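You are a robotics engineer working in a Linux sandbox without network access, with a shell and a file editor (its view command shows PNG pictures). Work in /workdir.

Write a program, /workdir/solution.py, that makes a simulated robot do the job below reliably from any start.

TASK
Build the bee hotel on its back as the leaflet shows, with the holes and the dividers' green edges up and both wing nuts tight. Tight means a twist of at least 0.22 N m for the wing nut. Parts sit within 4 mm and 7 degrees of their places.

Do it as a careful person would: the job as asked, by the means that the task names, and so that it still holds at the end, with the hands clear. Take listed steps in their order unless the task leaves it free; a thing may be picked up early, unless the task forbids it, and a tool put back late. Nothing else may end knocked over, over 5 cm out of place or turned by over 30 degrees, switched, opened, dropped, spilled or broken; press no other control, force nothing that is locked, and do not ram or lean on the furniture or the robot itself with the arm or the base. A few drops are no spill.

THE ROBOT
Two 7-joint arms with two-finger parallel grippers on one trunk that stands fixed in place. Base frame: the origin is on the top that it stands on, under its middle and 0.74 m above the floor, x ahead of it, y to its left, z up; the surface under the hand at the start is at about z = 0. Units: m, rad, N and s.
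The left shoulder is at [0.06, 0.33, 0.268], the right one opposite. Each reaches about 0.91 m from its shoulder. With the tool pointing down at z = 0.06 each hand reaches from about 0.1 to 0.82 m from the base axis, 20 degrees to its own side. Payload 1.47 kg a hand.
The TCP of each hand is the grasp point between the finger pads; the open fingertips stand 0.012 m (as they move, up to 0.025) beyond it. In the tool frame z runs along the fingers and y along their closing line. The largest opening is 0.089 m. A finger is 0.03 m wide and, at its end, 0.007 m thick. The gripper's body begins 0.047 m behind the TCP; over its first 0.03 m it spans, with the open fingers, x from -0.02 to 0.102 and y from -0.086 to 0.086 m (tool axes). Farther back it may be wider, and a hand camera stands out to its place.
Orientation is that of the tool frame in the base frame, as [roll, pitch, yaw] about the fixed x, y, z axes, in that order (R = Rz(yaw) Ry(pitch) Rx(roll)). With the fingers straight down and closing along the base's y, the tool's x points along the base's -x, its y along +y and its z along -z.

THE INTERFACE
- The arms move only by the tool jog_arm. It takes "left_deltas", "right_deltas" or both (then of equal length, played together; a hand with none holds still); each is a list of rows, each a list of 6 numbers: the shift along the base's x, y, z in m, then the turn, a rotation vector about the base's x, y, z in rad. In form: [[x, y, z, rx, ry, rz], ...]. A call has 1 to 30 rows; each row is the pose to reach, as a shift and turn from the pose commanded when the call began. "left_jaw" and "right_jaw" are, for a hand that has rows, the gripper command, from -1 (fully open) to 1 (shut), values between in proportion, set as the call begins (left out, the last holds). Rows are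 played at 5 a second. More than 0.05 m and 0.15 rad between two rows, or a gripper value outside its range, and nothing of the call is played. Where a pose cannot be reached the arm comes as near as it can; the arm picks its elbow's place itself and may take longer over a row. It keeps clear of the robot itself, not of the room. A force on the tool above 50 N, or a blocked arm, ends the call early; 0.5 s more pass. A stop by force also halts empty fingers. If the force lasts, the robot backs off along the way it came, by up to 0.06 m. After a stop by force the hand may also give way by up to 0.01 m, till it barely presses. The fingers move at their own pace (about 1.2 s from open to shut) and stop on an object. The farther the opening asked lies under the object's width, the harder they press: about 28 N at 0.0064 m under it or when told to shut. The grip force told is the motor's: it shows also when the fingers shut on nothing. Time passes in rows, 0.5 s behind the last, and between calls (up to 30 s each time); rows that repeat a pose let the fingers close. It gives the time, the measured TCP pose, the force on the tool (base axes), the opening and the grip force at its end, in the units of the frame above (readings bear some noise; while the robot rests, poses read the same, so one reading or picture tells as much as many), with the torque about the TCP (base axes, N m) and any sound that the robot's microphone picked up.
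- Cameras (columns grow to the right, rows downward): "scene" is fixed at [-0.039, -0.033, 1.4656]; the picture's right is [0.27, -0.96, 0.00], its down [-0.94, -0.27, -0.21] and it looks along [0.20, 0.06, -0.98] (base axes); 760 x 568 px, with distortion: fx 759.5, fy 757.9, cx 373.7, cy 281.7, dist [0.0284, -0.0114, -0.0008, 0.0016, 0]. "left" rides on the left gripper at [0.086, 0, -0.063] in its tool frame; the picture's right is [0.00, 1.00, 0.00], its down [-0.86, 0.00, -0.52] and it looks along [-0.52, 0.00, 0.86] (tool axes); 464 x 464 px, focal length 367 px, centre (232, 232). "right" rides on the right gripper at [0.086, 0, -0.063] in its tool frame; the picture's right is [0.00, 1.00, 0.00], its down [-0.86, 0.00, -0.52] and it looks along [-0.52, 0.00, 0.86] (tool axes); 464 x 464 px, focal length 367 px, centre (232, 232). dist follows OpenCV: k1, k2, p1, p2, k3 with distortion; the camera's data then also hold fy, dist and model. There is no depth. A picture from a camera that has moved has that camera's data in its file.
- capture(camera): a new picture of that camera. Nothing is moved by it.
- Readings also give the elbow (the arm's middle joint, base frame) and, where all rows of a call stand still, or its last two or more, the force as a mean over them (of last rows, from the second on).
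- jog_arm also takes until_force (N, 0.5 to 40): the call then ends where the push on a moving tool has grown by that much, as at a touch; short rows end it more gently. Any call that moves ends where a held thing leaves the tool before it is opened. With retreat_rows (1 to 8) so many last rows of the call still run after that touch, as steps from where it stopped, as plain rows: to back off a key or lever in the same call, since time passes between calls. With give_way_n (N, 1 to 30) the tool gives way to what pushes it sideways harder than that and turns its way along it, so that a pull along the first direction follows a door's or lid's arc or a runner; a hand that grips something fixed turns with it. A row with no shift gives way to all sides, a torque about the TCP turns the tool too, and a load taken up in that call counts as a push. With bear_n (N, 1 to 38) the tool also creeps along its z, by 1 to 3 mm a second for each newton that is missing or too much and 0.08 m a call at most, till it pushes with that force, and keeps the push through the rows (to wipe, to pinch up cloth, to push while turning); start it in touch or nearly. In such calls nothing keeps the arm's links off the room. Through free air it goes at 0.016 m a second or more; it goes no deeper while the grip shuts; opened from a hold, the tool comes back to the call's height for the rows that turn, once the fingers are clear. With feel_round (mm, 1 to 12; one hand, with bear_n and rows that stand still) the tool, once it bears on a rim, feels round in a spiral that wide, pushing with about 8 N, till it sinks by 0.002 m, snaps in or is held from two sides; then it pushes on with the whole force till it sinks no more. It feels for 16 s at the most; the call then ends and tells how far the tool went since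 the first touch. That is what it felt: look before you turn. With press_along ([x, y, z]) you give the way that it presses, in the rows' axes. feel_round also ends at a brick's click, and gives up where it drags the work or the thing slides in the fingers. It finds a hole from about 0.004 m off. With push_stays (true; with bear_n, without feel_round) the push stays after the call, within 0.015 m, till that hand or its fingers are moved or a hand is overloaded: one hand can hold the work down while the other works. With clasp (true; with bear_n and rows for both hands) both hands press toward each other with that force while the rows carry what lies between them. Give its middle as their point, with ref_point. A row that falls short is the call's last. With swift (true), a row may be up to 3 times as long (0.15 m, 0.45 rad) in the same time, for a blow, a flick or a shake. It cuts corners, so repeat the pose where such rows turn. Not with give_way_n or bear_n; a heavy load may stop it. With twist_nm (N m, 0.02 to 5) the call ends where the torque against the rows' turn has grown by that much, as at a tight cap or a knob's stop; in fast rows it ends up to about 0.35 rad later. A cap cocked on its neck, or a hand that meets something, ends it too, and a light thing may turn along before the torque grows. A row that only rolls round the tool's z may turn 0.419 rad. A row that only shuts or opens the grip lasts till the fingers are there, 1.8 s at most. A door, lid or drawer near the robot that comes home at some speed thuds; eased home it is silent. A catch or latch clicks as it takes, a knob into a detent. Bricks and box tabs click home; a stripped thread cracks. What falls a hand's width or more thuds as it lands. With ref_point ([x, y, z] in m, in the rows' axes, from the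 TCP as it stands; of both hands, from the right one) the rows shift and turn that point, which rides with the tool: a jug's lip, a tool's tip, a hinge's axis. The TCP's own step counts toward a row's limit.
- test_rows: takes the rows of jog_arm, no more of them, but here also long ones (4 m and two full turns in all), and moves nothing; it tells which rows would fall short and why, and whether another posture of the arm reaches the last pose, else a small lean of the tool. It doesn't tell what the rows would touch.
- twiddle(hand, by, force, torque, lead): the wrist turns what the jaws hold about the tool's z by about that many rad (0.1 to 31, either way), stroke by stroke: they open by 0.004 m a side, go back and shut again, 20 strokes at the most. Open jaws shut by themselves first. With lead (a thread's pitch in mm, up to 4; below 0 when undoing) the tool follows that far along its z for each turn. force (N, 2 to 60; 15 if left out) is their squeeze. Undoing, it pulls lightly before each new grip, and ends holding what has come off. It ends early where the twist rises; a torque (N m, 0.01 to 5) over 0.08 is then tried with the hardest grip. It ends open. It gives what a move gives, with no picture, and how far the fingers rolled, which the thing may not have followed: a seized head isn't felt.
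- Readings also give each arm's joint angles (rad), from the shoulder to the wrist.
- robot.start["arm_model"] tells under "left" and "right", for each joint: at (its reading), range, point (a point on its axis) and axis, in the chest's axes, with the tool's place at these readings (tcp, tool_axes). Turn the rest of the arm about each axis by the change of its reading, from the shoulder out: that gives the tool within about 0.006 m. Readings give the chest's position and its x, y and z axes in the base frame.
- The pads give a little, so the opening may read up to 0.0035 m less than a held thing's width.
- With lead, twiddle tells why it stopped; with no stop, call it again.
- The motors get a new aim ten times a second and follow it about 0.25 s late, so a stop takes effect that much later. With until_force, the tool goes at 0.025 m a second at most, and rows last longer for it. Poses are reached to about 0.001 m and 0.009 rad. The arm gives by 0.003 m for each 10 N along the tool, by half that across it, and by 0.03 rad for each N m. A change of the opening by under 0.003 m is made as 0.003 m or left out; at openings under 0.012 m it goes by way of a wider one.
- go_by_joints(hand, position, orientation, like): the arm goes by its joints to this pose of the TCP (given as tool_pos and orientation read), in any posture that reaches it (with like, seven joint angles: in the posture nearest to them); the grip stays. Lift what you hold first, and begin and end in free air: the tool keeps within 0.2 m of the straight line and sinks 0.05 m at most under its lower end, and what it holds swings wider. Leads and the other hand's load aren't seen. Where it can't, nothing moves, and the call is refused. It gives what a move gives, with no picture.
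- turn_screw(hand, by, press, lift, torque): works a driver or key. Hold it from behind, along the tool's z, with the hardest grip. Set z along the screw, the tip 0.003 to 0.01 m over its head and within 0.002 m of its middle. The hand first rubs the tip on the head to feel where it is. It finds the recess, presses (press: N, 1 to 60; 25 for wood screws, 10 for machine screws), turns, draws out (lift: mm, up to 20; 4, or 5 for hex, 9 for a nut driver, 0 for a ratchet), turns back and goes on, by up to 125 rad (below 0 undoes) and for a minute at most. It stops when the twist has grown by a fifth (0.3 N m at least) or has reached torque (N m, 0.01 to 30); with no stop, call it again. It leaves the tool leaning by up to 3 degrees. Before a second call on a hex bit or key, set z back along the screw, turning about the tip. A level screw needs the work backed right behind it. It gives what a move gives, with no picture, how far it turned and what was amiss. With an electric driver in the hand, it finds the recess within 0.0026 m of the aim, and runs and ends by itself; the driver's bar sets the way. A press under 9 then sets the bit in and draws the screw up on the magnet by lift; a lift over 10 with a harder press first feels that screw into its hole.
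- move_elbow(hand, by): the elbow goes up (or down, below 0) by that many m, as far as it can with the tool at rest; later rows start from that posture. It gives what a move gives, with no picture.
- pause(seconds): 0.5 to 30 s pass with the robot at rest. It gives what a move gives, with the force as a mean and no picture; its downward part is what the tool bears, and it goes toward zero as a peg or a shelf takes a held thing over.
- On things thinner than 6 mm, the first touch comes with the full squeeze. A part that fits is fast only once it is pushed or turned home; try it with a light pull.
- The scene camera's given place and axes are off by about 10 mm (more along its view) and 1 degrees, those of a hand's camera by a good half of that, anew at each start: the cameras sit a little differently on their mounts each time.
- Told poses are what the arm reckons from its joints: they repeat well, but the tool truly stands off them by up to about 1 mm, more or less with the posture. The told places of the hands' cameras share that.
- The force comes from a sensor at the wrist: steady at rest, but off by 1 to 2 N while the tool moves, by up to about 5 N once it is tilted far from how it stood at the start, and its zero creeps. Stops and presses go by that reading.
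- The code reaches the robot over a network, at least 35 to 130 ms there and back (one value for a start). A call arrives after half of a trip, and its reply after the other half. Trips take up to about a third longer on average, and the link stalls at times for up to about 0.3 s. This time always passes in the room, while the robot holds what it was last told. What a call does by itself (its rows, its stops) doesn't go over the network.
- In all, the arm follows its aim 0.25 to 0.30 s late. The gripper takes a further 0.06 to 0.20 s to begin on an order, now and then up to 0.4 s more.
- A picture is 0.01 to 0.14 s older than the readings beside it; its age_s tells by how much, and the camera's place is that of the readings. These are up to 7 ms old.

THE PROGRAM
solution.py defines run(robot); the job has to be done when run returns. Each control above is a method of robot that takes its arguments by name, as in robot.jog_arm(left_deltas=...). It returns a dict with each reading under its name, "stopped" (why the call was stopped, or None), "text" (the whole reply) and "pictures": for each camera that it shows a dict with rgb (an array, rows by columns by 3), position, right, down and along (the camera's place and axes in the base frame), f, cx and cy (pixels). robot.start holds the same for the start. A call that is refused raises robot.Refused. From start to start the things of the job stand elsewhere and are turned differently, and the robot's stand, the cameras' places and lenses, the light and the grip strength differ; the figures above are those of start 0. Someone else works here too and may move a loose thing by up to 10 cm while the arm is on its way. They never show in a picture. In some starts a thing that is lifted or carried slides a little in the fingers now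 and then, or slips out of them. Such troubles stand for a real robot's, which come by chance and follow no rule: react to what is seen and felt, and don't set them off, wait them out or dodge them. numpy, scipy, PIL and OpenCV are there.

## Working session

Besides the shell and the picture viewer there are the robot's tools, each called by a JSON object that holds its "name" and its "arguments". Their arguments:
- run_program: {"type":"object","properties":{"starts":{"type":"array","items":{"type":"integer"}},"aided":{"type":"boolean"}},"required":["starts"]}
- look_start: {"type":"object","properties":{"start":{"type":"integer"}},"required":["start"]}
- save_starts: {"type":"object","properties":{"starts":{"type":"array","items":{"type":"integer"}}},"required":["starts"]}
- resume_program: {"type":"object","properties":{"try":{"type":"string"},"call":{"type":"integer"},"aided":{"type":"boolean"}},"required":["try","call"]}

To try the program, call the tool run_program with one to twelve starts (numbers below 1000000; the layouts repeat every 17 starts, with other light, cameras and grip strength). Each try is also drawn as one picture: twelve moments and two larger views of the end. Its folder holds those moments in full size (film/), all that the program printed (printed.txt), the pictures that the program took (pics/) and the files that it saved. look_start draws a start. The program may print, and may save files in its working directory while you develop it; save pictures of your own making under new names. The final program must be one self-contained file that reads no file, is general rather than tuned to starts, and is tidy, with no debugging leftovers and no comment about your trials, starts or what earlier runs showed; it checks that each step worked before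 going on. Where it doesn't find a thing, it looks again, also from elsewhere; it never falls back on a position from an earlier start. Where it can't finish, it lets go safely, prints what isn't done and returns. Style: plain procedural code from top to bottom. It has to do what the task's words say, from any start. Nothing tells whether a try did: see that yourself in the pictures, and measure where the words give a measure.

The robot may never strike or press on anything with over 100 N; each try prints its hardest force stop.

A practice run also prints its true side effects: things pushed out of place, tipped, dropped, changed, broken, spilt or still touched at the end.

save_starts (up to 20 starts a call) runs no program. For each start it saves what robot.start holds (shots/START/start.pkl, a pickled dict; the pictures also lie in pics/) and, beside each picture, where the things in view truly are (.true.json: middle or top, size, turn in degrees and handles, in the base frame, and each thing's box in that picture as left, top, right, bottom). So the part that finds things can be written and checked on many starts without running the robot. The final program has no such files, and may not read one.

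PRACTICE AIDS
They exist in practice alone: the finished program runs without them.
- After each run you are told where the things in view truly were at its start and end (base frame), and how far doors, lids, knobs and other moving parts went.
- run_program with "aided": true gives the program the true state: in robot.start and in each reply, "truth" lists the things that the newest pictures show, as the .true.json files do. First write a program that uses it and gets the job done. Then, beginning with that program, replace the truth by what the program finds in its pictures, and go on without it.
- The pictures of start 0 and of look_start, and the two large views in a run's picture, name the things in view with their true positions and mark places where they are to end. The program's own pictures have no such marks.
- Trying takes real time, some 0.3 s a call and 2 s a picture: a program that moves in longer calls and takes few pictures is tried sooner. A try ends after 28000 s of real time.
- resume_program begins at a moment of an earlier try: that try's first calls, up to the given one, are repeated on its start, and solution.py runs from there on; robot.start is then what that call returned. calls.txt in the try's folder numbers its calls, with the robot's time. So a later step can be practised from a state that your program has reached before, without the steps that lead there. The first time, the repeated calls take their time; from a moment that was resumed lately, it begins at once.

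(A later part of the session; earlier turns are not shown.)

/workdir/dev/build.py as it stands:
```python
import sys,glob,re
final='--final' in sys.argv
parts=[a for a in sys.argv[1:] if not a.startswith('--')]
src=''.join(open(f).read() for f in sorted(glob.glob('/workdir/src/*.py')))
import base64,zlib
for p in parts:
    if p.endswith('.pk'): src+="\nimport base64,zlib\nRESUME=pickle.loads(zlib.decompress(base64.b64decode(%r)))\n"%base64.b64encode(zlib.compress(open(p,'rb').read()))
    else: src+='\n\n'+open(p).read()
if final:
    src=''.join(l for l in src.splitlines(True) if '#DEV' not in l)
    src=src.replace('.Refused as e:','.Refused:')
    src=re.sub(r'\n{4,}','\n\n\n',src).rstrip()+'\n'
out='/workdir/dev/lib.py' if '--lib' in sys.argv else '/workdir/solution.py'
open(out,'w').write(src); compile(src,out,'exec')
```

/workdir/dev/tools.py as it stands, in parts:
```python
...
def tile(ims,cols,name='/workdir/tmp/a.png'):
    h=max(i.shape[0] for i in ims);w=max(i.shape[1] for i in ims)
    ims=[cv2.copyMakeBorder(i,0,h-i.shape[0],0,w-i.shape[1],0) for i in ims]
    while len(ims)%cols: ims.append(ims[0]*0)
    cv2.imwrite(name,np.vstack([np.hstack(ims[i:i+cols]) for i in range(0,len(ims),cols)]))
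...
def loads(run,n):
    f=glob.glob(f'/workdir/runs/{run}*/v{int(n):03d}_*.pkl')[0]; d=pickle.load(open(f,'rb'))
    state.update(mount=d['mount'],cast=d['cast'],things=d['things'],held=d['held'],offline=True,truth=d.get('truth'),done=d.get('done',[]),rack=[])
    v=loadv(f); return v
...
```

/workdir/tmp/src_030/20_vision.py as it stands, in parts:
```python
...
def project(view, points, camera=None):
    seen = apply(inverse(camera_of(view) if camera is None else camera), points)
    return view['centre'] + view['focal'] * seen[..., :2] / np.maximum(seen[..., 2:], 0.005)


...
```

```bash
cd /workdir/runs; grep -h "tip at" 031_*/log.txt | cut -c1-60 | awk '{$1="";$2="";print}' | sed 's/\] .*/]/' | sort | uniq -c; awk '$1>=794 && $1<=850' 031_start31/log.txt | cut -c1-200 | head -70; ls 031_start31/v8[3-5]*; cat ../dev/tools.py
```

```text
      9   tip at 1.2008 [ 0.48 -0.4 ]
      1   tip at 1.2008 [ 0.54 -0.34]
      1   tip at 1.2008 [0.42 0.4 ]
      6   tip at 1.2008 [0.48 0.4 ]
      1   tip at 1.2708 [ 0.54 -0.4 ]
      1   tip at 1.3 [ 0.24 -0.46]
      1   tip at 1.3 [ 0.42 -0.4 ]
      7   tip at 1.3 [ 0.48 -0.4 ]
      2   tip at 1.3 [0.48 0.4 ]
794 1278s      seen standing nut 0.8628 0.9301 [ 0.4623 -0.3838] -0.4789
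794 1278s TROUBLE the nut on its left wing does not stand as it did
794 1278s checkpoint 11
799 1286s pick standing nut right cost 0.3674 at [ 0.4623 -0.3838] lean 0.0
800 1286s      seen standing nut 0.9197 0.9688 [ 0.4624 -0.3841] -0.4799
803 1290s    near 0.032 0.948 [-0.1588  0.0452] -0.0004 TRUE [-0.3 -0.  -0.5] yaw -0.5 tilt 0
805 1293s    near 0 0.9279 [0.2039 0.4029] -0.0022 TRUE [-0.6 -0.3 -0.5] yaw -0.4 tilt 0
807 1296s    width 0.0375 force [ 0.  -1.  -0.4]
811 1305s nut on -0.104 cost -1.3704
812 1305s    in hand 0.7528 [ 0.5 -0.   0. ] [-0.   0.  -0.3] width 0.0375 TRUE [ 0.1 -1.2 -0.5] yaw -0.4 tilt 0
812 1305s    case 0.0245 [-1.5761  0.731 ] 0.1386 TRUE [-1.701e+02 -5.469e+02  5.000e-01] yaw -146.2 tilt 0
824 1326s TROUBLE the case is not where it was
824 1326s checkpoint 11
830 1338s    stop: stopped in row 4 (right hand): the held thing left the tool; the commanded pose is now the measured one
830 1338s    NOTE set down [ 0.3  -0.46] [-0.162   0.5113 52.4167] [ 0.1 -1.2 -0.5]
836 1345s      seen standing nut 0.6368 0.4759 [ 0.3355 -0.3905] 0.9643
836 1345s      seen lying nut 0.6432 0.412 [ 0.0451 -0.3862] 3.0734
836 1345s      seen nut on both wings 0.6216 0.4115 [ 0.0482 -0.3863] 2.7525
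836 1345s      seen nut on its left wing 0.6147 0.5364 [ 0.0451 -0.3849] 2.866
836 1345s      seen nut on its right wing 0.6147 0.5061 [ 0.0506 -0.3844] 3.0736
839 1350s      seen standing nut 0.6817 0.512 [ 0.3342 -0.3945] 1.1017
839 1350s      seen lying nut 0.8142 0.7056 [ 0.0681 -0.6823] 1.8135
839 1350s      seen lying nut 0.7576 0.6733 [ 0.0688 -0.6332] -2.7174
839 1350s      seen lying nut 0.6753 0.5268 [ 0.1043 -0.5977] 1.2358
839 1350s      seen lying nut 0.6672 0.483 [ 0.1573 -0.6023] -2.3222
839 1350s      seen lying nut 0.6315 0.3405 [ 0.0674 -0.3827] -2.7468
839 1350s      seen nut on both wings 0.8493 0.3091 [ 0.074  -0.6747] 2.0753
839 1350s      seen nut on both wings 0.7704 0.6708 [ 0.0646 -0.6373] -2.9048
839 1350s      seen nut on both wings 0.7069 0.4628 [ 0.1044 -0.5931] 1.0209
839 1350s      seen nut on both wings 0.6531 0.4309 [ 0.145  -0.6037] -2.3281
839 1350s      seen nut on both wings 0.6475 0.3345 [ 0.1301 -0.561 ] 0.6461
839 1350s      seen nut on both wings 0.6113 0.5201 [ 0.0674 -0.3861] -3.046
839 1350s      seen nut on both wings 0.605 0.5471 [ 0.2611 -0.6992] -1.1775
839 1350s      seen nut on its left wing 0.796 0.5799 [ 0.0684 -0.6815] 2.1004
839 1350s      seen nut on its left wing 0.7587 0.5297 [ 0.0692 -0.6356] -2.9391
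839 1350s      seen nut on its left wing 0.6627 0.5692 [ 0.1081 -0.5939] 1.2949
839 1350s      seen nut on its left wing 0.6613 0.3852 [ 0.1534 -0.6043] -2.1904
839 1350s      seen nut on its left wing 0.6165 0.4444 [ 0.0721 -0.3849] -2.9533
839 1350s      seen nut on its right wing 0.796 0.5125 [ 0.071  -0.6872] 1.7139
839 1350s      seen nut on its right wing 0.7587 0.5749 [ 0.0572 -0.6433] -3.1375
839 1350s      seen nut on its right wing 0.6627 0.5665 [ 0.1008 -0.5983] 1.1241
839 1350s      seen nut on its right wing 0.6613 0.4718 [ 0.1509 -0.5992] -2.3147
839 1350s      seen nut on its right wing 0.6165 0.4712 [ 0.0678 -0.3846] -2.9366
842 1358s      seen standing nut 0.6497 0.4658 [ 0.3372 -0.3873] 0.6035
842 1358s      seen lying nut 0.657 0.2425 [ 0.2798 -0.636 ] -0.9607
842 1358s      seen lying nut 0.6332 0.2284 [ 0.2493 -0.5956] 2.4087
842 1358s      seen lying nut 0.6248 0.2767 [ 0.1083 -0.309 ] -1.3329
842 1358s      seen lying nut 0.6186 0.4609 [ 0.1039 -0.3621] -2.1762
842 1358s      seen lying nut 0.6007 0.5393 [ 0.1916 -0.5953] -0.5276
842 1358s      seen nut on both wings 0.6613 0.4195 [ 0.2799 -0.6465] -0.9831
842 1358s      seen nut on both wings 0.6206 0.1201 [ 0.2458 -0.5981] 1.988
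842 1358s      seen nut on both wings 0.61 0.4444 [ 0.1032 -0.3687] -2.2328
842 1358s      seen nut on its left wing 0.6349 0.2518 [ 0.2919 -0.6429] -1.227
842 1358s      seen nut on its left wing 0.6248 0.2652 [ 0.2494 -0.5957] 2.3868
842 1358s      seen nut on its left wing 0.6121 0.4397 [ 0.1101 -0.3103] -1.2636
842 1358s      seen nut on its right wing 0.6349 0.2869 [ 0.2817 -0.64  ] -1.3404
842 1358s      seen nut on its right wing 0.6248 0.2419 [ 0.2494 -0.5957] 2.4219
842 1358s      seen nut on its right wing 0.6121 0.2144 [ 0.1061 -0.302 ] -1.2663
845 1364s      seen standing nut 0.6101 0.51 [ 0.3345 -0.3919] 1.2444
845 1364s      seen lying nut 0.6797 0.5139 [ 0.0532 -0.3862] 3.0775
845 1364s      seen lying nut 0.6742 0.4571 [-0.0572 -0.3754] 0.9202
845 1364s      seen lying nut 0.6715 0.3631 [ 0.2509 -0.6628] -1.4405
845 1364s      seen lying nut 0.6418 0.2247 [-0.0483 -0.5472] 1.8946
845 1364s      seen lying nut 0.6106 0.3047 [-0.0499 -0.2277] 1.8426
845 1364s      seen nut on both wings 0.6949 0.2419 [-0.0483 -0.3693] 1.259
845 1364s      seen nut on both wings 0.6746 0.1458 [-0.0532 -0.5514] 1.8434
845 1364s      seen nut on both wings 0.6714 0.4468 [ 0.0672 -0.3873] 3.0219
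845 1364s      seen nut on both wings 0.6449 0.3932 [ 0.2578 -0.6674] -1.3697
845 1364s      seen nut on both wings 0.614 0.3289 [-0.0669 -0.2229] 2.0595
845 1364s      seen nut on its left wing 0.6778 0.4154 [ 0.2409 -0.6706] -1.797
031_start31/v836_right.pkl
031_start31/v839_right.pkl
031_start31/v842_right.pkl
031_start31/v845_right.pkl
031_start31/v848_right.pkl
031_start31/v851_right.pkl
031_start31/v854_right.pkl
031_start31/v859_left.pkl
# parametrised shapes for fitting the dimensions
from lib import *
import glob,pickle
def loadv(f):
    d=pickle.load(open(f,'rb')); v=make_view(d['P'],d['hand'],d['tool'],d['width']); v['truth']=d.get('truth'); v['file']=f; v['rgb']=d['P']['rgb']; return v
def truth(views,name):
    out=[]
    for v in views:
        for t in v['truth'] or []:
            if t['name']==name and not any(norm(np.subtract(k['centre'],t['centre']))<0.02 for k in out): out.append(t)
    return out
def case_truth(views):
    t=truth(views,'hotel case')[0]
    return flat(*t['centre'][:2],np.radians(t['yaw']))@rigid((0,-0.031,0))
def fixed_shape(fn,d,d0,spacing=3.0):
    solids,lines=fn(d); l0=np.array(fn(d0)[1],float); P=[];T=[]
    for (a,b),(a0,b0) in zip(np.array(lines,float),l0):
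        n=max(1,int(norm(b0-a0)/spacing)); P.append(a+np.outer((np.arange(n)+.5)/n,b-a)); T.append(np.tile((b-a)/norm(b-a),(n,1)))
    return dict(solids=solids,points=np.vstack(P)*MM,tangents=np.vstack(T))
def draw(view,items,sc=2,blockers=()):
    im=cv2.resize(np.ascontiguousarray(view['rgb'][:,:,::-1]),None,fx=sc,fy=sc,interpolation=cv2.INTER_CUBIC)
    for shape,pose in items:
        pts=apply(pose,shape['points']); k=in_sight(view,pts,placed(shape['solids'],pose)+list(blockers))
        for u in project(view,pts[k]): cv2.circle(im,tuple(np.round(((u+.5)*sc-.5)*16).astype(int)),14,(255,0,255),-1,cv2.LINE_AA,4)
    return im

import os
def runviews(r,pat='*'): return [loadv(f) for f in sorted(glob.glob(r+f'/v*_{pat}.pkl'))]
RUNS=sorted(glob.glob('/workdir/runs/00[67]_*'))
def setup(r):
    f=r+'/mount.pk'
    state['mount']={h:CAMERA for h in HANDS}
    if not os.path.exists(f):
        cs={}
        for h in HANDS:
            vs=runviews(r,h+'_calib'); cs[h]=calibrate_camera(vs,case_truth(vs))
        pickle.dump((state['mount'],cs),open(f,'wb'))
    state['mount'],cs=pickle.load(open(f,'rb')); return cs
def ortho(v,pose,ur,vr,s=6,grid=10,gamma=1):
    u=np.arange(ur[0]*s,ur[1]*s)/s; w=np.arange(vr[1]*s,vr[0]*s,-1)/s
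    X=np.stack(np.broadcast_arrays(u[None,:],w[:,None],0.),-1)*MM
    uv=project(v,apply(pose,X)).astype(np.float32)
    im=cv2.remap(np.ascontiguousarray(v['rgb'][:,:,::-1]),uv[...,0],uv[...,1],cv2.INTER_CUBIC)
    ov=im.copy()
    for g in range(int(np.ceil(ur[0]/grid))*grid,ur[1],grid):
        x=int((g-ur[0])*s); cv2.line(ov,(x,0),(x,im.shape[0]),(255,0,255),1)
        for i in (im,ov): cv2.putText(i,str(g),(x+1,12),0,0.4,(0,255,255),1)
    for g in range(int(np.ceil(vr[0]/grid))*grid,vr[1],grid):
        y=int((vr[1]-g)*s); cv2.line(ov,(0,y),(im.shape[1],y),(255,0,255),1)
        for i in (im,ov): cv2.putText(i,str(g),(1,y-1),0,0.4,(0,255,255),1)
    return cv2.addWeighted(im,0.65,ov,0.35,0)
def tile(ims,cols,name='/workdir/tmp/a.png'):
    h=max(i.shape[0] for i in ims);w=max(i.shape[1] for i in ims)
    ims=[cv2.copyMakeBorder(i,0,h-i.shape[0],0,w-i.shape[1],0) for i in ims]
    while len(ims)%cols: ims.append(ims[0]*0)
    cv2.imwrite(name,np.vstack([np.hstack(ims[i:i+cols]) for i in range(0,len(ims),cols)]))
def tpose(t,z=0): return flat(*t['centre'][:2],np.radians(t['yaw']),z)
def central(v,name):
    ts=truth([v],name); return min(ts,key=lambda t:norm(project(v,np.array(t['centre']))-232))
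state['mount']={h:CAMERA for h in HANDS}
def loads(run,n):
    f=glob.glob(f'/workdir/runs/{run}*/v{int(n):03d}_*.pkl')[0]; d=pickle.load(open(f,'rb'))
    state.update(mount=d['mount'],cast=d['cast'],things=d['things'],held=d['held'],offline=True,truth=d.get('truth'),done=d.get('done',[]),rack=[])
    v=loadv(f); return v
def show(run,ns,cols=3,sc=1.1,name='/workdir/tmp/a.png'):
    ims=[]
    for n in ns:
        v=loads(run,n); items=[(KINDS[t['kind']]['shape'],t['pose']) for t in state['things'] if KINDS[t['kind']]['shape']]
        if state['held']: items.append((KINDS[state['held']['kind']]['shape'],v['tool']@state['held']['grip']))
        im=np.ascontiguousarray(draw(v,items,sc)[::-1,::-1]); cv2.putText(im,str(n),(5,20),0,0.6,(0,255,255),2); ims.append(im)
    tile(ims,cols,name)
if __name__=='__main__':
    import sys
    show(sys.argv[1],sys.argv[4:],int(sys.argv[2]),float(sys.argv[3]))
```

```bash
cd /workdir/dev; python3 build.py --lib; cat > t1.py <<'E'
from tools import *
ims=[]
for n in (836,839,842,845):
    v=loads('031_start31',n)
    t=[t for t in v['truth'] if 'wing' in t['name'] and t['centre'][2]<0.05]
    print(t)
    u=project(v,np.array([0.336,-0.391,0.01])).astype(int)
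    im=cv2.copyMakeBorder(v['rgb'][:,:,::-1].copy(),40,40,40,40,0)[u[1]:u[1]+80,u[0]:u[0]+80]
    ims.append(cv2.resize(im,None,fx=4,fy=4,interpolation=cv2.INTER_CUBIC))
tile(ims,4)
E
python3 t1.py
```

```text
[{'name': 'wing nut', 'centre': [0.336, -0.391, 0.01], 'size': [0.038, 0.016, 0.021], 'yaw': -117.0, 'tilt': 180, 'foot_top_z': [0.0, 0.021]}]
[{'name': 'wing nut', 'centre': [0.336, -0.391, 0.01], 'size': [0.038, 0.016, 0.021], 'yaw': -117.0, 'tilt': 180, 'foot_top_z': [0.0, 0.021]}]
[{'name': 'wing nut', 'centre': [0.336, -0.391, 0.01], 'size': [0.038, 0.016, 0.021], 'yaw': -117.0, 'tilt': 180, 'foot_top_z': [0.0, 0.021]}]
[{'name': 'wing nut', 'centre': [0.336, -0.391, 0.01], 'size': [0.038, 0.016, 0.021], 'yaw': -117.0, 'tilt': 180, 'foot_top_z': [0.0, 0.021]}]
```

View /workdir/tmp/a.png

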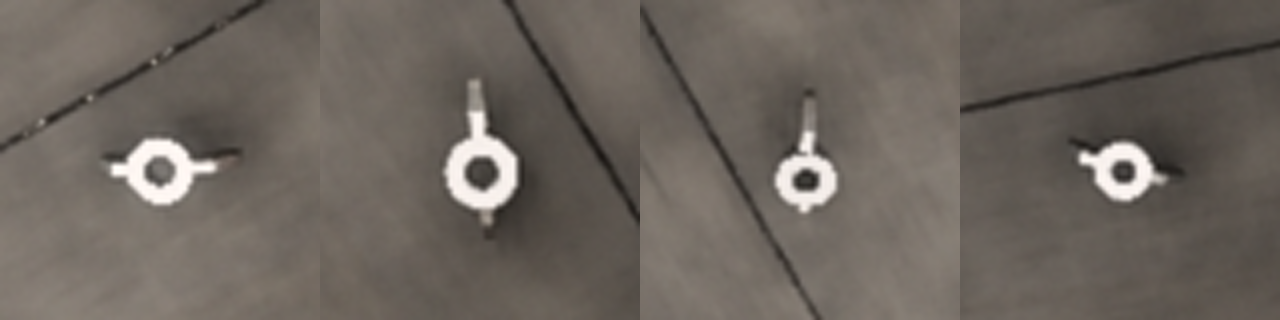

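```bash
cd /workdir/dev; cat slips.py; python3 slips.py 028 031 | cut -c1-170
```

```text
import sys,re,glob
import numpy as np
for r in sorted(sum([glob.glob(f'/workdir/runs/{a}*') for a in sys.argv[1:]],[])):
    try: L=open(r+'/log.txt').read().splitlines()
    except: continue
    out=[];first=False;n=0
    for l in L:
        w=l.split()
        if len(w)>2 and w[2]=='pick':
            name=re.search(r'pick (.*?) (left|right) cost',l)[1]; lean=w[-1]; first=True; n+=1
        m=re.search(r'in hand (\S+) \[(.*?)\] \[(.*?)\]',l)
        if m and first:
            first=False; d=np.array(m[2].split(),float)
            if np.linalg.norm(d)>2.3: out.append(f'{name[:7]}/{float(lean):.2f}:{np.linalg.norm(d):.0f}{"?" if d[2]<0 else ""}')
        if 'slipped out' in l and first: first=False; out.append(f'{name[:7]}/{float(lean):.2f}:OUT')
    if out: print(r.split('/')[-1],n,' '.join(out))
028_start17 17 cane bu/0.00:3 guard/0.00:OUT
028_start18 16 cane bu/0.00:3 guard/0.00:3
028_start19 15 short d/0.55:18 block/0.50:17 lying n/0.00:OUT nut on /0.15:OUT
028_start20 19 short d/0.55:3 guard/0.00:2 lying n/0.00:OUT standin/0.00:2
028_start21 8 long di/0.55:19 short d/0.55:4
028_start23 16 long di/0.55:4 short d/0.55:9? short d/0.55:7? short d/0.55:10? short d/0.55:10? short d/0.55:20 block/0.00:3 cane bu/0.20:OUT cane bu/0.20:OUT
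028_start25 16 long di/0.55:OUT long di/0.55:9
031_start19 15 standin/0.00:OUT
031_start21 17 block/0.35:OUT
031_start23 16 cane bu/0.00:OUT standin/0.00:OUT
031_start25 15 short d/0.55:3
031_start30 20 lying n/0.00:OUT
031_start31 34 short d/0.55:3 log/0.00:OUT log/0.20:OUT cane bu/0.35:OUT guard/0.00:OUT
031_start8 15 block/0.00:5 cane bu/0.20:OUT lying n/0.50:OUT
```

```bash
cd /workdir/dev; cat drop.py; cat spill.py; ls ../runs | cut -c1-3 | uniq -c | tr '\n' ' '; grep -h "DROP\|drop" ../runs/027*/log.txt ../runs/027*/printed.txt | head -50; cat edit.py build.py
```

```text
def run(robot):
    begin(robot); take_stock(); rng=np.random.default_rng(int(robot.start['left_tool_pos'][0]*1e4))
    state.update({'tried': [], 'misses': 0, 'last seen': None})
    names=[DIVIDERS[rng.integers(2)],'short divider','block','log','cane bundle','guard']
    for name in names:
        try:
            places=dict(STEPS)[name]
            hand=pick_up(nearest([name],places[0]),places[0])
            opt=sorted(place_options(hand,places,0.066 if name!='guard' else 0.023),key=lambda o:o[0])[0]
            way=route(hand,opt[2][0]); k=int(rng.integers(1,9))
            play(hand,way[:k])
            at=(measured(hand)@state['held']['grip'])[:3,3]
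            play(hand,way[k:k+2] or [state['aim'][hand]],width=FULL_OPENING); state['held']=None
            rise(hand); spot=(at[0],at[1],0.04); T=None
            for view in views_from(hand,[facing(spot,0.38,azimuth(hand,spot)+turn,tilt) for turn,tilt in ((0,0.4),(1.5,0.2),(-1.5,0.2))]):
                ts=[t for t in state['truth'] if name in t['name']]
                if ts: T=min(ts,key=lambda t:norm((t['centre']-at)[:2]))
            print(name,'from',at.round(2),'->',T and (np.round((T['centre']-at)[:2],2),T['centre'][2],T['tilt']))
            log('dropped',name,at)
            checkpoint()
        except Exception as e:
            print(name,repr(e)[:80]); free_hands()
def lay_over(name):
    """practice: tip an upright insert on its side, and maybe once more"""
    RESTS[name]=np.eye(4)
    places=dict(STEPS)[name]; thing=easiest(things(name),places[0])
    hand=pick_up(thing,places[0]); pts=apply(state['held']['grip'],np.array([(x,y,z) for x,y in OUTLINES[name] for z in (0,65)])*MM)
    option=go_to_best(tipping_options(hand,1.3,pts)); above,over,pose=option[2]
    log('lay at',option[3][:2,3],option[0])
    play(hand,line(above,over)+line(over,shifted(pose,(0,0,0.03)),0.015)); descend(hand,shifted(pose,(0,0,-0.004)),[(0,MM)],3)
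    set_opening(hand,0.07); state['held']=None
    play(hand,line(state['aim'][hand],over,0.02)+line(over,above))
    t={'kind':'lying '+name,'pose':option[3]@flat(0,0,PI),'holes found':True}; state['things'].append(t)
    return t
def run(robot):
    begin(robot); take_stock(); rng=np.random.default_rng(int(robot.start['left_tool_pos'][0]*1e4))
    for name in INSERTS:
      try:
        state.update({'tried': [], 'misses': 0, 'last seen': None,'mishaps':[]}); places=dict(STEPS)[name]
        t=lay_over(name)
        if rng.random()<0.6:
            t['pose']=t['pose']@flat(0,0,PI); tip_up(t,name,places[0]); t=state['things'][-1]; log('   NOTE upturned')
        forget(t); state['last seen']=t['pose'][:3,3]; checkpoint()
        for _ in range(8):
            try:
                search_for(ATTITUDES[name],2)
                fallen=things(*ATTITUDES[name][1:]); log('NOTE fallen',[(t['kind'],t['pose'][:2,3].round(3)) for t in fallen])
                if not fallen: break
                tip_up(fallen[0],name,places[0])
            except Trouble as e:
                log('TROUBLE',e); free_hands()
        t=state['things'][-1]; hand=pick_up(t,places[0]); set_down(hand)
      except Exception as e:
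        print(name,traceback.format_exc()[-400:]); free_hands()
      1 002       1 003       1 004       1 005       1 006       8 007       1 008       1 009       1 010       1 011       1 012       1 013       1 014       1 015       1 016       1 017       4 018       5 019       4 020       1 021       1 022       1 023       8 024       1 025       4 026       6 027      12 028       4 029       6 030      12 031 84 139s dropped short divider [0.2676 0.1923 0.177 ]
104 162s dropped short divider [0.2803 0.262  0.1796]
127 192s dropped block [0.3287 0.0118 0.1288]
149 221s dropped log [ 0.3636 -0.2078  0.1996]
171 253s dropped cane bundle [ 0.3383 -0.0839  0.2001]
196 287s dropped guard [0.45   0.4326 0.1672]
82 142s dropped short divider [0.2411 0.3029 0.1116]
100 161s dropped short divider [0.2794 0.3033 0.1118]
123 191s dropped block [ 0.2857 -0.1823  0.1289]
146 224s dropped log [0.2784 0.0571 0.129 ]
168 254s dropped cane bundle [ 0.4891 -0.2713  0.16  ]
193 288s dropped guard [0.4165 0.4091 0.1681]
85 139s dropped long divider [0.3176 0.1491 0.1197]
107 169s dropped short divider [0.2645 0.066  0.1767]
130 200s dropped block [ 0.3268 -0.2908  0.1295]
152 229s dropped log [ 0.4839 -0.3413  0.199 ]
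175 261s dropped cane bundle [ 0.5144 -0.4752  0.1291]
201 298s dropped guard [0.4305 0.1833 0.167 ]
84 138s dropped short divider [0.2415 0.1026 0.1119]
106 165s dropped short divider [0.2799 0.0823 0.1457]
129 195s dropped block [ 0.384  -0.4955  0.1294]
152 229s dropped log [ 0.2754 -0.0287  0.1298]
175 260s dropped cane bundle [ 0.3577 -0.2014  0.1297]
201 297s dropped guard [0.3923 0.1262 0.1675]
79 128s dropped short divider [0.2435 0.2959 0.1186]
100 153s dropped short divider [0.2542 0.1837 0.1235]
124 185s dropped block [ 0.1272 -0.0845  0.1051]
147 216s dropped log [ 0.3224 -0.1108  0.1297]
182 266s dropped guard [0.4033 0.2963 0.1674]
85 150s dropped long divider [0.2688 0.0564 0.1138]
107 179s dropped short divider [0.251  0.1824 0.119 ]
130 214s dropped block [ 0.3012 -0.1439  0.1296]
152 247s dropped log [ 0.4541 -0.1656  0.2002]
175 282s dropped cane bundle [0.3618 0.0733 0.1297]
200 318s dropped guard [0.4    0.2947 0.1669]
def sub(p,*pairs):
    p='/workdir/'+p; s=open(p).read()
    for a,b in pairs:
        assert a in s,(p,a)
        s=s.replace(a,b)
    open(p,'w').write(s)
def between(p,a,b,new):
    p='/workdir/'+p; s=open(p).read(); i=s.index(a); j=s.index(b,i+1) if b else len(s)
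    open(p,'w').write(s[:i]+new+s[j:])
import sys,glob,re
final='--final' in sys.argv
parts=[a for a in sys.argv[1:] if not a.startswith('--')]
src=''.join(open(f).read() for f in sorted(glob.glob('/workdir/src/*.py')))
import base64,zlib
for p in parts:
    if p.endswith('.pk'): src+="\nimport base64,zlib\nRESUME=pickle.loads(zlib.decompress(base64.b64decode(%r)))\n"%base64.b64encode(zlib.compress(open(p,'rb').read()))
    else: src+='\n\n'+open(p).read()
if final:
    src=''.join(l for l in src.splitlines(True) if '#DEV' not in l)
    src=src.replace('.Refused as e:','.Refused:')
    src=re.sub(r'\n{4,}','\n\n\n',src).rstrip()+'\n'
out='/workdir/dev/lib.py' if '--lib' in sys.argv else '/workdir/solution.py'
open(out,'w').write(src); compile(src,out,'exec')
```

```bash
cd /workdir/runs; awk '$1>=66 && $1<=125' 028_start25/log.txt | cut -c1-180 | grep -v " seen " | head -50; awk '$1>=220 && $1<=240' 031_start23/log.txt | cut -c1-180| grep -v " seen ";  awk '$1>=470 && $1<=480' 031_start8/log.txt | cut -c1-180| grep -v " seen "
```

```text
66 122s pick long divider right cost 1.4488 at [0.2699 0.3995] lean 0.55
70 125s    near 0.032 0.9487 [-0.1446 -0.1222] -0.0001 TRUE [ 0.4 -0.6  0. ] yaw -0.0 tilt 0
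72 128s    near 0 0.8595 [-0.0513  0.0161] 0.0011 TRUE [ 0.4 -0.5  0. ] yaw -0.1 tilt 0
74 130s    width 0.006 force [-0.2 -0.2 -0.5]
75 132s    stop: stopped in row 7 (right hand): the held thing left the tool; the commanded pose is now the measured one
75 132s TROUBLE the long divider has slipped out of the fingers
75 132s checkpoint 0
86 152s pick long divider left cost 1.6384 at [0.2701 0.3953] lean 0.55
90 155s    near 0.032 0.9975 [ 0.098 -0.061] -0.0005 TRUE [-0.6 -0.1  0. ] yaw -0.1 tilt 0
92 158s    near 0 0.9035 [ 0.1651 -0.013 ] 0.0002 TRUE [-0.6 -0.2  0. ] yaw -0.1 tilt 0
94 160s    width 0.006 force [ 1.1 -0.1  0.4]
97 166s put long divider cost 0.747 [0. 0.] 0 0
98 166s    in hand 0.8997 [-5.5  0.2  7.1] [-0.  -0.  -0.1] width 0.006 TRUE [ 0.2 -1.4 -2.9] yaw 0.1 tilt 2
98 166s    case 0.955 [0.6139 0.1912] -0.0005 TRUE [-0.6 -0.1  0.5] yaw -0.1 tilt 0
100 167s    in hand 0.8671 [-0.3 -0.   0.4] [-0.  0. -0.] width 0.006 TRUE [ 0. -1. -2.] yaw -0.4 tilt 2
100 167s    case 0.9301 [ 0.3812 -0.2175] -0.0002 TRUE [-0.5  0.3  0.5] yaw -0.1 tilt 0
102 170s    stop: stopped in row 8 (left hand): the force on the tool changed by as much as was asked; the commanded pose now li
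102 170s    down: short by 64.124 force [0.9 0.2 1. ]
105 173s put long divider cost 0.7143 [0. 0.] 0 0
106 173s    in hand 0.903 [ 0.4  0.1 -0.8] [-0.  0.  0.] width 0.006 TRUE [ 0.8 -1.2 -2.9] yaw -0.2 tilt 3
106 173s    case 0.9642 [-0.4753 -0.0019] -0.0572 TRUE [-0.4 -0.1  0.5] yaw -0.0 tilt 0
108 174s    in hand 0.889 [-0.1 -0.   0.1] [-0.  0.  0.] width 0.006 TRUE [ 0.9 -1.2 -3.3] yaw -0.2 tilt 3
108 174s    case 0.956 [ 0.1834 -0.0578] 0.0594 TRUE [-0.4  0.1  0.5] yaw -0.1 tilt 0
110 178s    stop: stopped in row 8 (left hand): the force on the tool changed by as much as was asked; the commanded pose now li
110 178s    down: short by 64.9172 force [ 0.5 -0.8 -0.1]
113 180s put long divider cost 0.7183 [0. 0.] 1.3 0
114 180s    in hand 0.896 [ 0.5  0.1 -0.9] [-0.  -0.  -0.1] width 0.006 TRUE [ 0.6 -1.3 -4.5] yaw -0.3 tilt 4
114 180s    case 0.9176 [ 0.3191 -0.1747] 0.0594 TRUE [0.7 0.4 0.5] yaw -0.1 tilt 0
116 182s    in hand 0.8711 [-0.1 -0.   0.1] [-0. -0. -0.] width 0.006 TRUE [ 0.6 -1.4 -3.9] yaw -0.2 tilt 3
116 182s    case 0.9661 [0.2782 0.1589] 0.0735 TRUE [0.5 0.6 0.5] yaw -0.2 tilt 0
118 185s    stop: stopped in row 6 (left hand): the force on the tool changed by as much as was asked; the commanded pose now li
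118 185s    down: short by 65.4428 force [0.3 0.5 0.2]
119 186s TROUBLE the long divider does not go into its place
119 186s checkpoint 0
123 194s    stop: stopped in row 15 (left hand): the force on the tool changed by as much as was asked; the commanded pose now l
123 194s    NOTE put back [-0.3427 -0.1447  6.7063]
222 334s    near 0.032 1.0 [0.3643 0.233 ] -0.0008 TRUE [-0.1 -0.6  0.5] yaw 0.3 tilt 0
224 337s    near 0 1.0 [ 0.0206 -0.1444] 0.0009 TRUE [-0.2 -0.5  0.5] yaw 0.2 tilt 0
226 340s    width 0.0472 force [-0.2 -0.3  0.4]
227 342s TROUBLE the cane bundle has slipped out of the fingers
227 342s checkpoint 7
235 352s pick cane bundle right cost 0.0105 at [ 0.3504 -0.1292] lean 0.0
239 355s    near 0.032 1.0 [0.0829 0.0967] -0.0008 TRUE [-0.2 -0.6  0.5] yaw -0.1 tilt 0
470 701s    test: [ 0.483  -0.2895  0.0266] (row 3: the arm would meet the other arm; short by 0.013 m and 0.017 rad; another posture of the arm reaches the last pose)
471 701s    test: [ 0.3578 -0.4697  0.0266] (row 3: the arm would meet the other arm; short by 0.007 m and 0.017 rad; another posture of the arm reaches the last pose)
472 701s    test: [ 0.3615 -0.3498  0.0266] (row 3: the arm would meet the other arm; short by 0.013 m and 0.017 rad; another posture of the arm reaches the last pose)
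473 701s    test: [ 0.4232 -0.2894  0.0266] (row 3: the arm would meet the other arm; short by 0.013 m and 0.017 rad; another posture of the arm reaches the last pose)
473 701s    NOTE straighten right True [1.098, 0.374, 0.653, 2.061, -0.897, 1.009, 2.155]
477 714s    stop: stopped in row 12 (right hand): the held thing left the tool; the commanded pose is now the measured one
477 714s TROUBLE the lying nut has slipped out of the fingers
477 714s checkpoint 11
```

```bash
cd /workdir/runs; cat 027*/printed.txt | cut -c1-150; awk '$1>=436 && $1<=500' 031_start8/log.txt | cut -c1-200| grep -v " seen " | head -60
```

```text
short divider from [0.27 0.19 0.18] -> (array([ 0.  , -0.03]), 0.003, 90)
short divider from [0.28 0.26 0.18] -> (array([-0.01, -0.1 ]), 0.003, 90)
block from [0.33 0.01 0.13] -> (array([ 0.05, -0.  ]), 0.032, 90)
log from [ 0.36 -0.21  0.2 ] -> (array([0.04, 0.  ]), 0.024, 90)
cane bundle from [ 0.34 -0.08  0.2 ] -> (array([-0., -0.]), 0.233, 0)
guard from [0.45 0.43 0.17] -> (array([ 0., -0.]), 0.01, 0)
short divider from [0.24 0.3  0.11] -> (array([0.04, 0.05]), 0.039, 0)
short divider from [0.28 0.3  0.11] -> (array([ 0.01, -0.04]), 0.038, 27)
block from [ 0.29 -0.18  0.13] -> (array([-0.01, -0.05]), 0.033, 0)
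log from [0.28 0.06 0.13] -> (array([-0.14,  0.03]), 0.033, 180)
cane bundle from [ 0.49 -0.27  0.16] -> (array([ 0.08, -0.05]), 0.024, 90)
guard from [0.42 0.41 0.17] -> (array([-0.  , -0.01]), 0.01, 0)
long divider from [0.32 0.15 0.12] -> (array([ 0.03, -0.05]), 0.007, 87)
short divider from [0.26 0.07 0.18] -> (array([0.02, 0.13]), 0.039, 0)
block from [ 0.33 -0.29  0.13] -> (array([-0.01, -0.03]), 0.033, 0)
log from [ 0.48 -0.34  0.2 ] -> (array([ 0.02, -0.04]), 0.024, 90)
cane bundle from [ 0.51 -0.48  0.13] -> (array([-0., -0.]), 0.033, 0)
guard from [0.43 0.18 0.17] -> (array([ 0.02, -0.01]), 0.01, 0)
short divider from [0.24 0.1  0.11] -> (array([0.04, 0.05]), 0.039, 0)
short divider from [0.28 0.08 0.15] -> (array([-0.04, -0.11]), 0.033, 0)
block from [ 0.38 -0.5   0.13] -> (array([-0.04, -0.1 ]), 0.033, 180)
log from [ 0.28 -0.03  0.13] -> (array([ 0.05, -0.09]), 0.032, 90)
cane bundle from [ 0.36 -0.2   0.13] -> (array([-0.02,  0.12]), 0.031, 90)
guard from [0.39 0.13 0.17] -> (array([ 0.02, -0.01]), 0.049, 23)
short divider from [0.24 0.3  0.12] -> (array([-0.  ,  0.02]), 0.039, 180)
short divider from [0.25 0.18 0.12] -> (array([-0.01, -0.03]), 0.033, 90)
block from [ 0.13 -0.08  0.11] -> (array([-0.02, -0.03]), 0.024, 90)
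log from [ 0.32 -0.11  0.13] -> (array([ 0.09, -0.04]), 0.033, 180)
cane bundle Trouble('the fingers met something on their way to the cane bundle')
guard from [0.4  0.3  0.17] -> (array([0.16, 0.17]), 0.01, 0)
long divider from [0.27 0.06 0.11] -> (array([-0.,  0.]), 0.041, 0)
short divider from [0.25 0.18 0.12] -> (array([0.02, 0.12]), 0.038, 16)
block from [ 0.3  -0.14  0.13] -> (array([ 0.07, -0.04]), 0.024, 90)
log from [ 0.45 -0.17  0.2 ] -> (array([ 0.03, -0.05]), 0.033, 180)
cane bundle from [0.36 0.07 0.13] -> (array([0.04, 0.03]), 0.024, 90)
guard from [0.4  0.29 0.17] -> (array([-0.01, -0.02]), 0.029, 11)
439 684s       proof [0.14, 0.16, 0.25, 0.3, 0.25, 0.31, 0.24, 0.27, 0.38, 0.31, 0.32, 0.35, 0.42]
441 686s tight at 95.8631 TRUE [-1.  -1.  -0.4] yaw 0.8 tilt 0
443 687s    case 0.7098 [ 0.7149 -0.5339] -0.3724 TRUE [0.9 0.1 0.5] yaw 0.3 tilt 0
443 687s checkpoint 11
444 687s    test: [0.1168 0.1798 0.0271] (row 7: the arm would meet the other arm; short by 0.015 m and 0.035 rad; no clear posture reaches the last pose from here; it doe
445 687s    test: [0.1169 0.1792 0.0271] (row 6: the arm would meet the other arm; short by 0.01 m and 0.017 rad; no clear posture reaches the last pose from here; it does
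446 687s    test: [0.1134 0.1787 0.0284] (row 7: the arm would meet the other arm; short by 0.027 m and 0.07 rad; another posture of the arm reaches the last pose)
447 687s    test: [0.1133 0.1799 0.0284] (row 7: the arm would meet the other arm; short by 0.037 m and 0.07 rad; no clear posture reaches the last pose from here; it does
448 687s    test: [0.1169 0.1804 0.0271] (row 7: the arm would meet the other arm; short by 0.016 m and 0.017 rad; no clear posture reaches the last pose from here; it doe
450 690s pick lying nut right cost 4.4377 at [0.1105 0.18  ] lean 0.5
454 693s    near 0.032 1.0 [ 0.1008 -0.0927] -0.0005 TRUE [ 0.  -0.4  0. ] yaw -0.2 tilt 90
456 696s    near 0 0.8286 [ 0.0593 -0.0421] -0.003 TRUE [-0.  -0.4  0. ] yaw 0.0 tilt 90
458 699s    width 0.0372 force [ 0.3 -0.5 -0.2]
460 701s    test: [ 0.4802 -0.4099  0.0266] (row 3: the arm would meet the other arm; short by 0.007 m and 0.017 rad; another posture of the arm reaches the last pose)
461 701s    test: [ 0.4199 -0.4099  0.0266] (row 3: the arm would meet the other arm; short by 0.007 m and 0.017 rad; another posture of the arm reaches the last pose)
462 701s    test: [ 0.4789 -0.4699  0.0266] (row 3: the arm would meet the other arm; short by 0.007 m and 0.017 rad; another posture of the arm reaches the last pose)
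463 701s    test: [ 0.4816 -0.3498  0.0266] (row 3: the arm would meet the other arm; short by 0.013 m and 0.017 rad; another posture of the arm reaches the last pose)
464 701s    test: [ 0.4184 -0.4698  0.0266] (row 3: the arm would meet the other arm; short by 0.007 m and 0.017 rad; another posture of the arm reaches the last pose)
465 701s    test: [ 0.4216 -0.3498  0.0266] (row 3: the arm would meet the other arm; short by 0.013 m and 0.017 rad; another posture of the arm reaches the last pose)
466 701s    test: [ 0.5404 -0.4099  0.0266] (row 3: the arm would meet the other arm; short by 0.007 m and 0.017 rad; another posture of the arm reaches the last pose)
467 701s    test: [ 0.5392 -0.4699  0.0266] (row 3: the arm would meet the other arm; short by 0.007 m and 0.017 rad; another posture of the arm reaches the last pose)
468 701s    test: [ 0.5416 -0.3498  0.0266] (row 3: the arm would meet the other arm; short by 0.007 m and 0.017 rad; another posture of the arm reaches the last pose)
469 701s    test: [ 0.3596 -0.4099  0.0266] (row 3: the arm would meet the other arm; short by 0.007 m and 0.017 rad; another posture of the arm reaches the last pose)
470 701s    test: [ 0.483  -0.2895  0.0266] (row 3: the arm would meet the other arm; short by 0.013 m and 0.017 rad; another posture of the arm reaches the last pose)
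471 701s    test: [ 0.3578 -0.4697  0.0266] (row 3: the arm would meet the other arm; short by 0.007 m and 0.017 rad; another posture of the arm reaches the last pose)
472 701s    test: [ 0.3615 -0.3498  0.0266] (row 3: the arm would meet the other arm; short by 0.013 m and 0.017 rad; another posture of the arm reaches the last pose)
473 701s    test: [ 0.4232 -0.2894  0.0266] (row 3: the arm would meet the other arm; short by 0.013 m and 0.017 rad; another posture of the arm reaches the last pose)
473 701s    NOTE straighten right True [1.098, 0.374, 0.653, 2.061, -0.897, 1.009, 2.155]
477 714s    stop: stopped in row 12 (right hand): the held thing left the tool; the commanded pose is now the measured one
477 714s TROUBLE the lying nut has slipped out of the fingers
477 714s checkpoint 11
482 721s pick standing nut right cost 0.1941 at [ 0.415  -0.4544] lean 0.0
486 724s    near 0.032 0.9531 [-0.0564  0.0289] -0.0027 TRUE [ 0.1  0.4 -0.5] yaw 0.0 tilt 0
488 728s    near 0 0.9767 [ 0.061  -0.2713] -0.0004 TRUE [-0.   0.6 -0.5] yaw 0.1 tilt 0
490 730s    width 0.0375 force [ 0.  -0.9  0.2]
492 732s    test: [0.2699 0.2405 0.1313] (row 26: the arm would meet the robot's body; short by 0.0 m and 0.105 rad; another posture of the arm reaches the last pose)
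495 741s nut on -0.104 cost 0.7322
496 741s    in hand 0.9298 [ 0.5 -0.   0. ] [ 0.  -0.   0.8] width 0.0375 TRUE [ 1.2  0.8 -0.4] yaw 1.1 tilt 1
496 741s    case 0.882 [0.449  0.2268] -0.1666 TRUE [0.5 0.6 0.5] yaw 0.5 tilt 0
498 743s    in hand 0.9072 [-0. -0.  0.] [0.  0.  0.2] width 0.0375 TRUE [ 1.4  0.9 -0.7] yaw 0.8 tilt 0
498 743s    case 0.9528 [-0.0869 -0.2301] -0.012 TRUE [0.8 0.6 0.5] yaw 0.5 tilt 0
500 744s    in hand 0.8884 [-0.  0.  0.] [-0.   0.  -0.7] width 0.0375 TRUE [ 1.5  0.8 -0.7] yaw 0.6 tilt 1
500 744s    case 0.956 [-0.0658 -0.0337] 0.0026 TRUE [0.8 0.5 0.5] yaw 0.5 tilt 0
```

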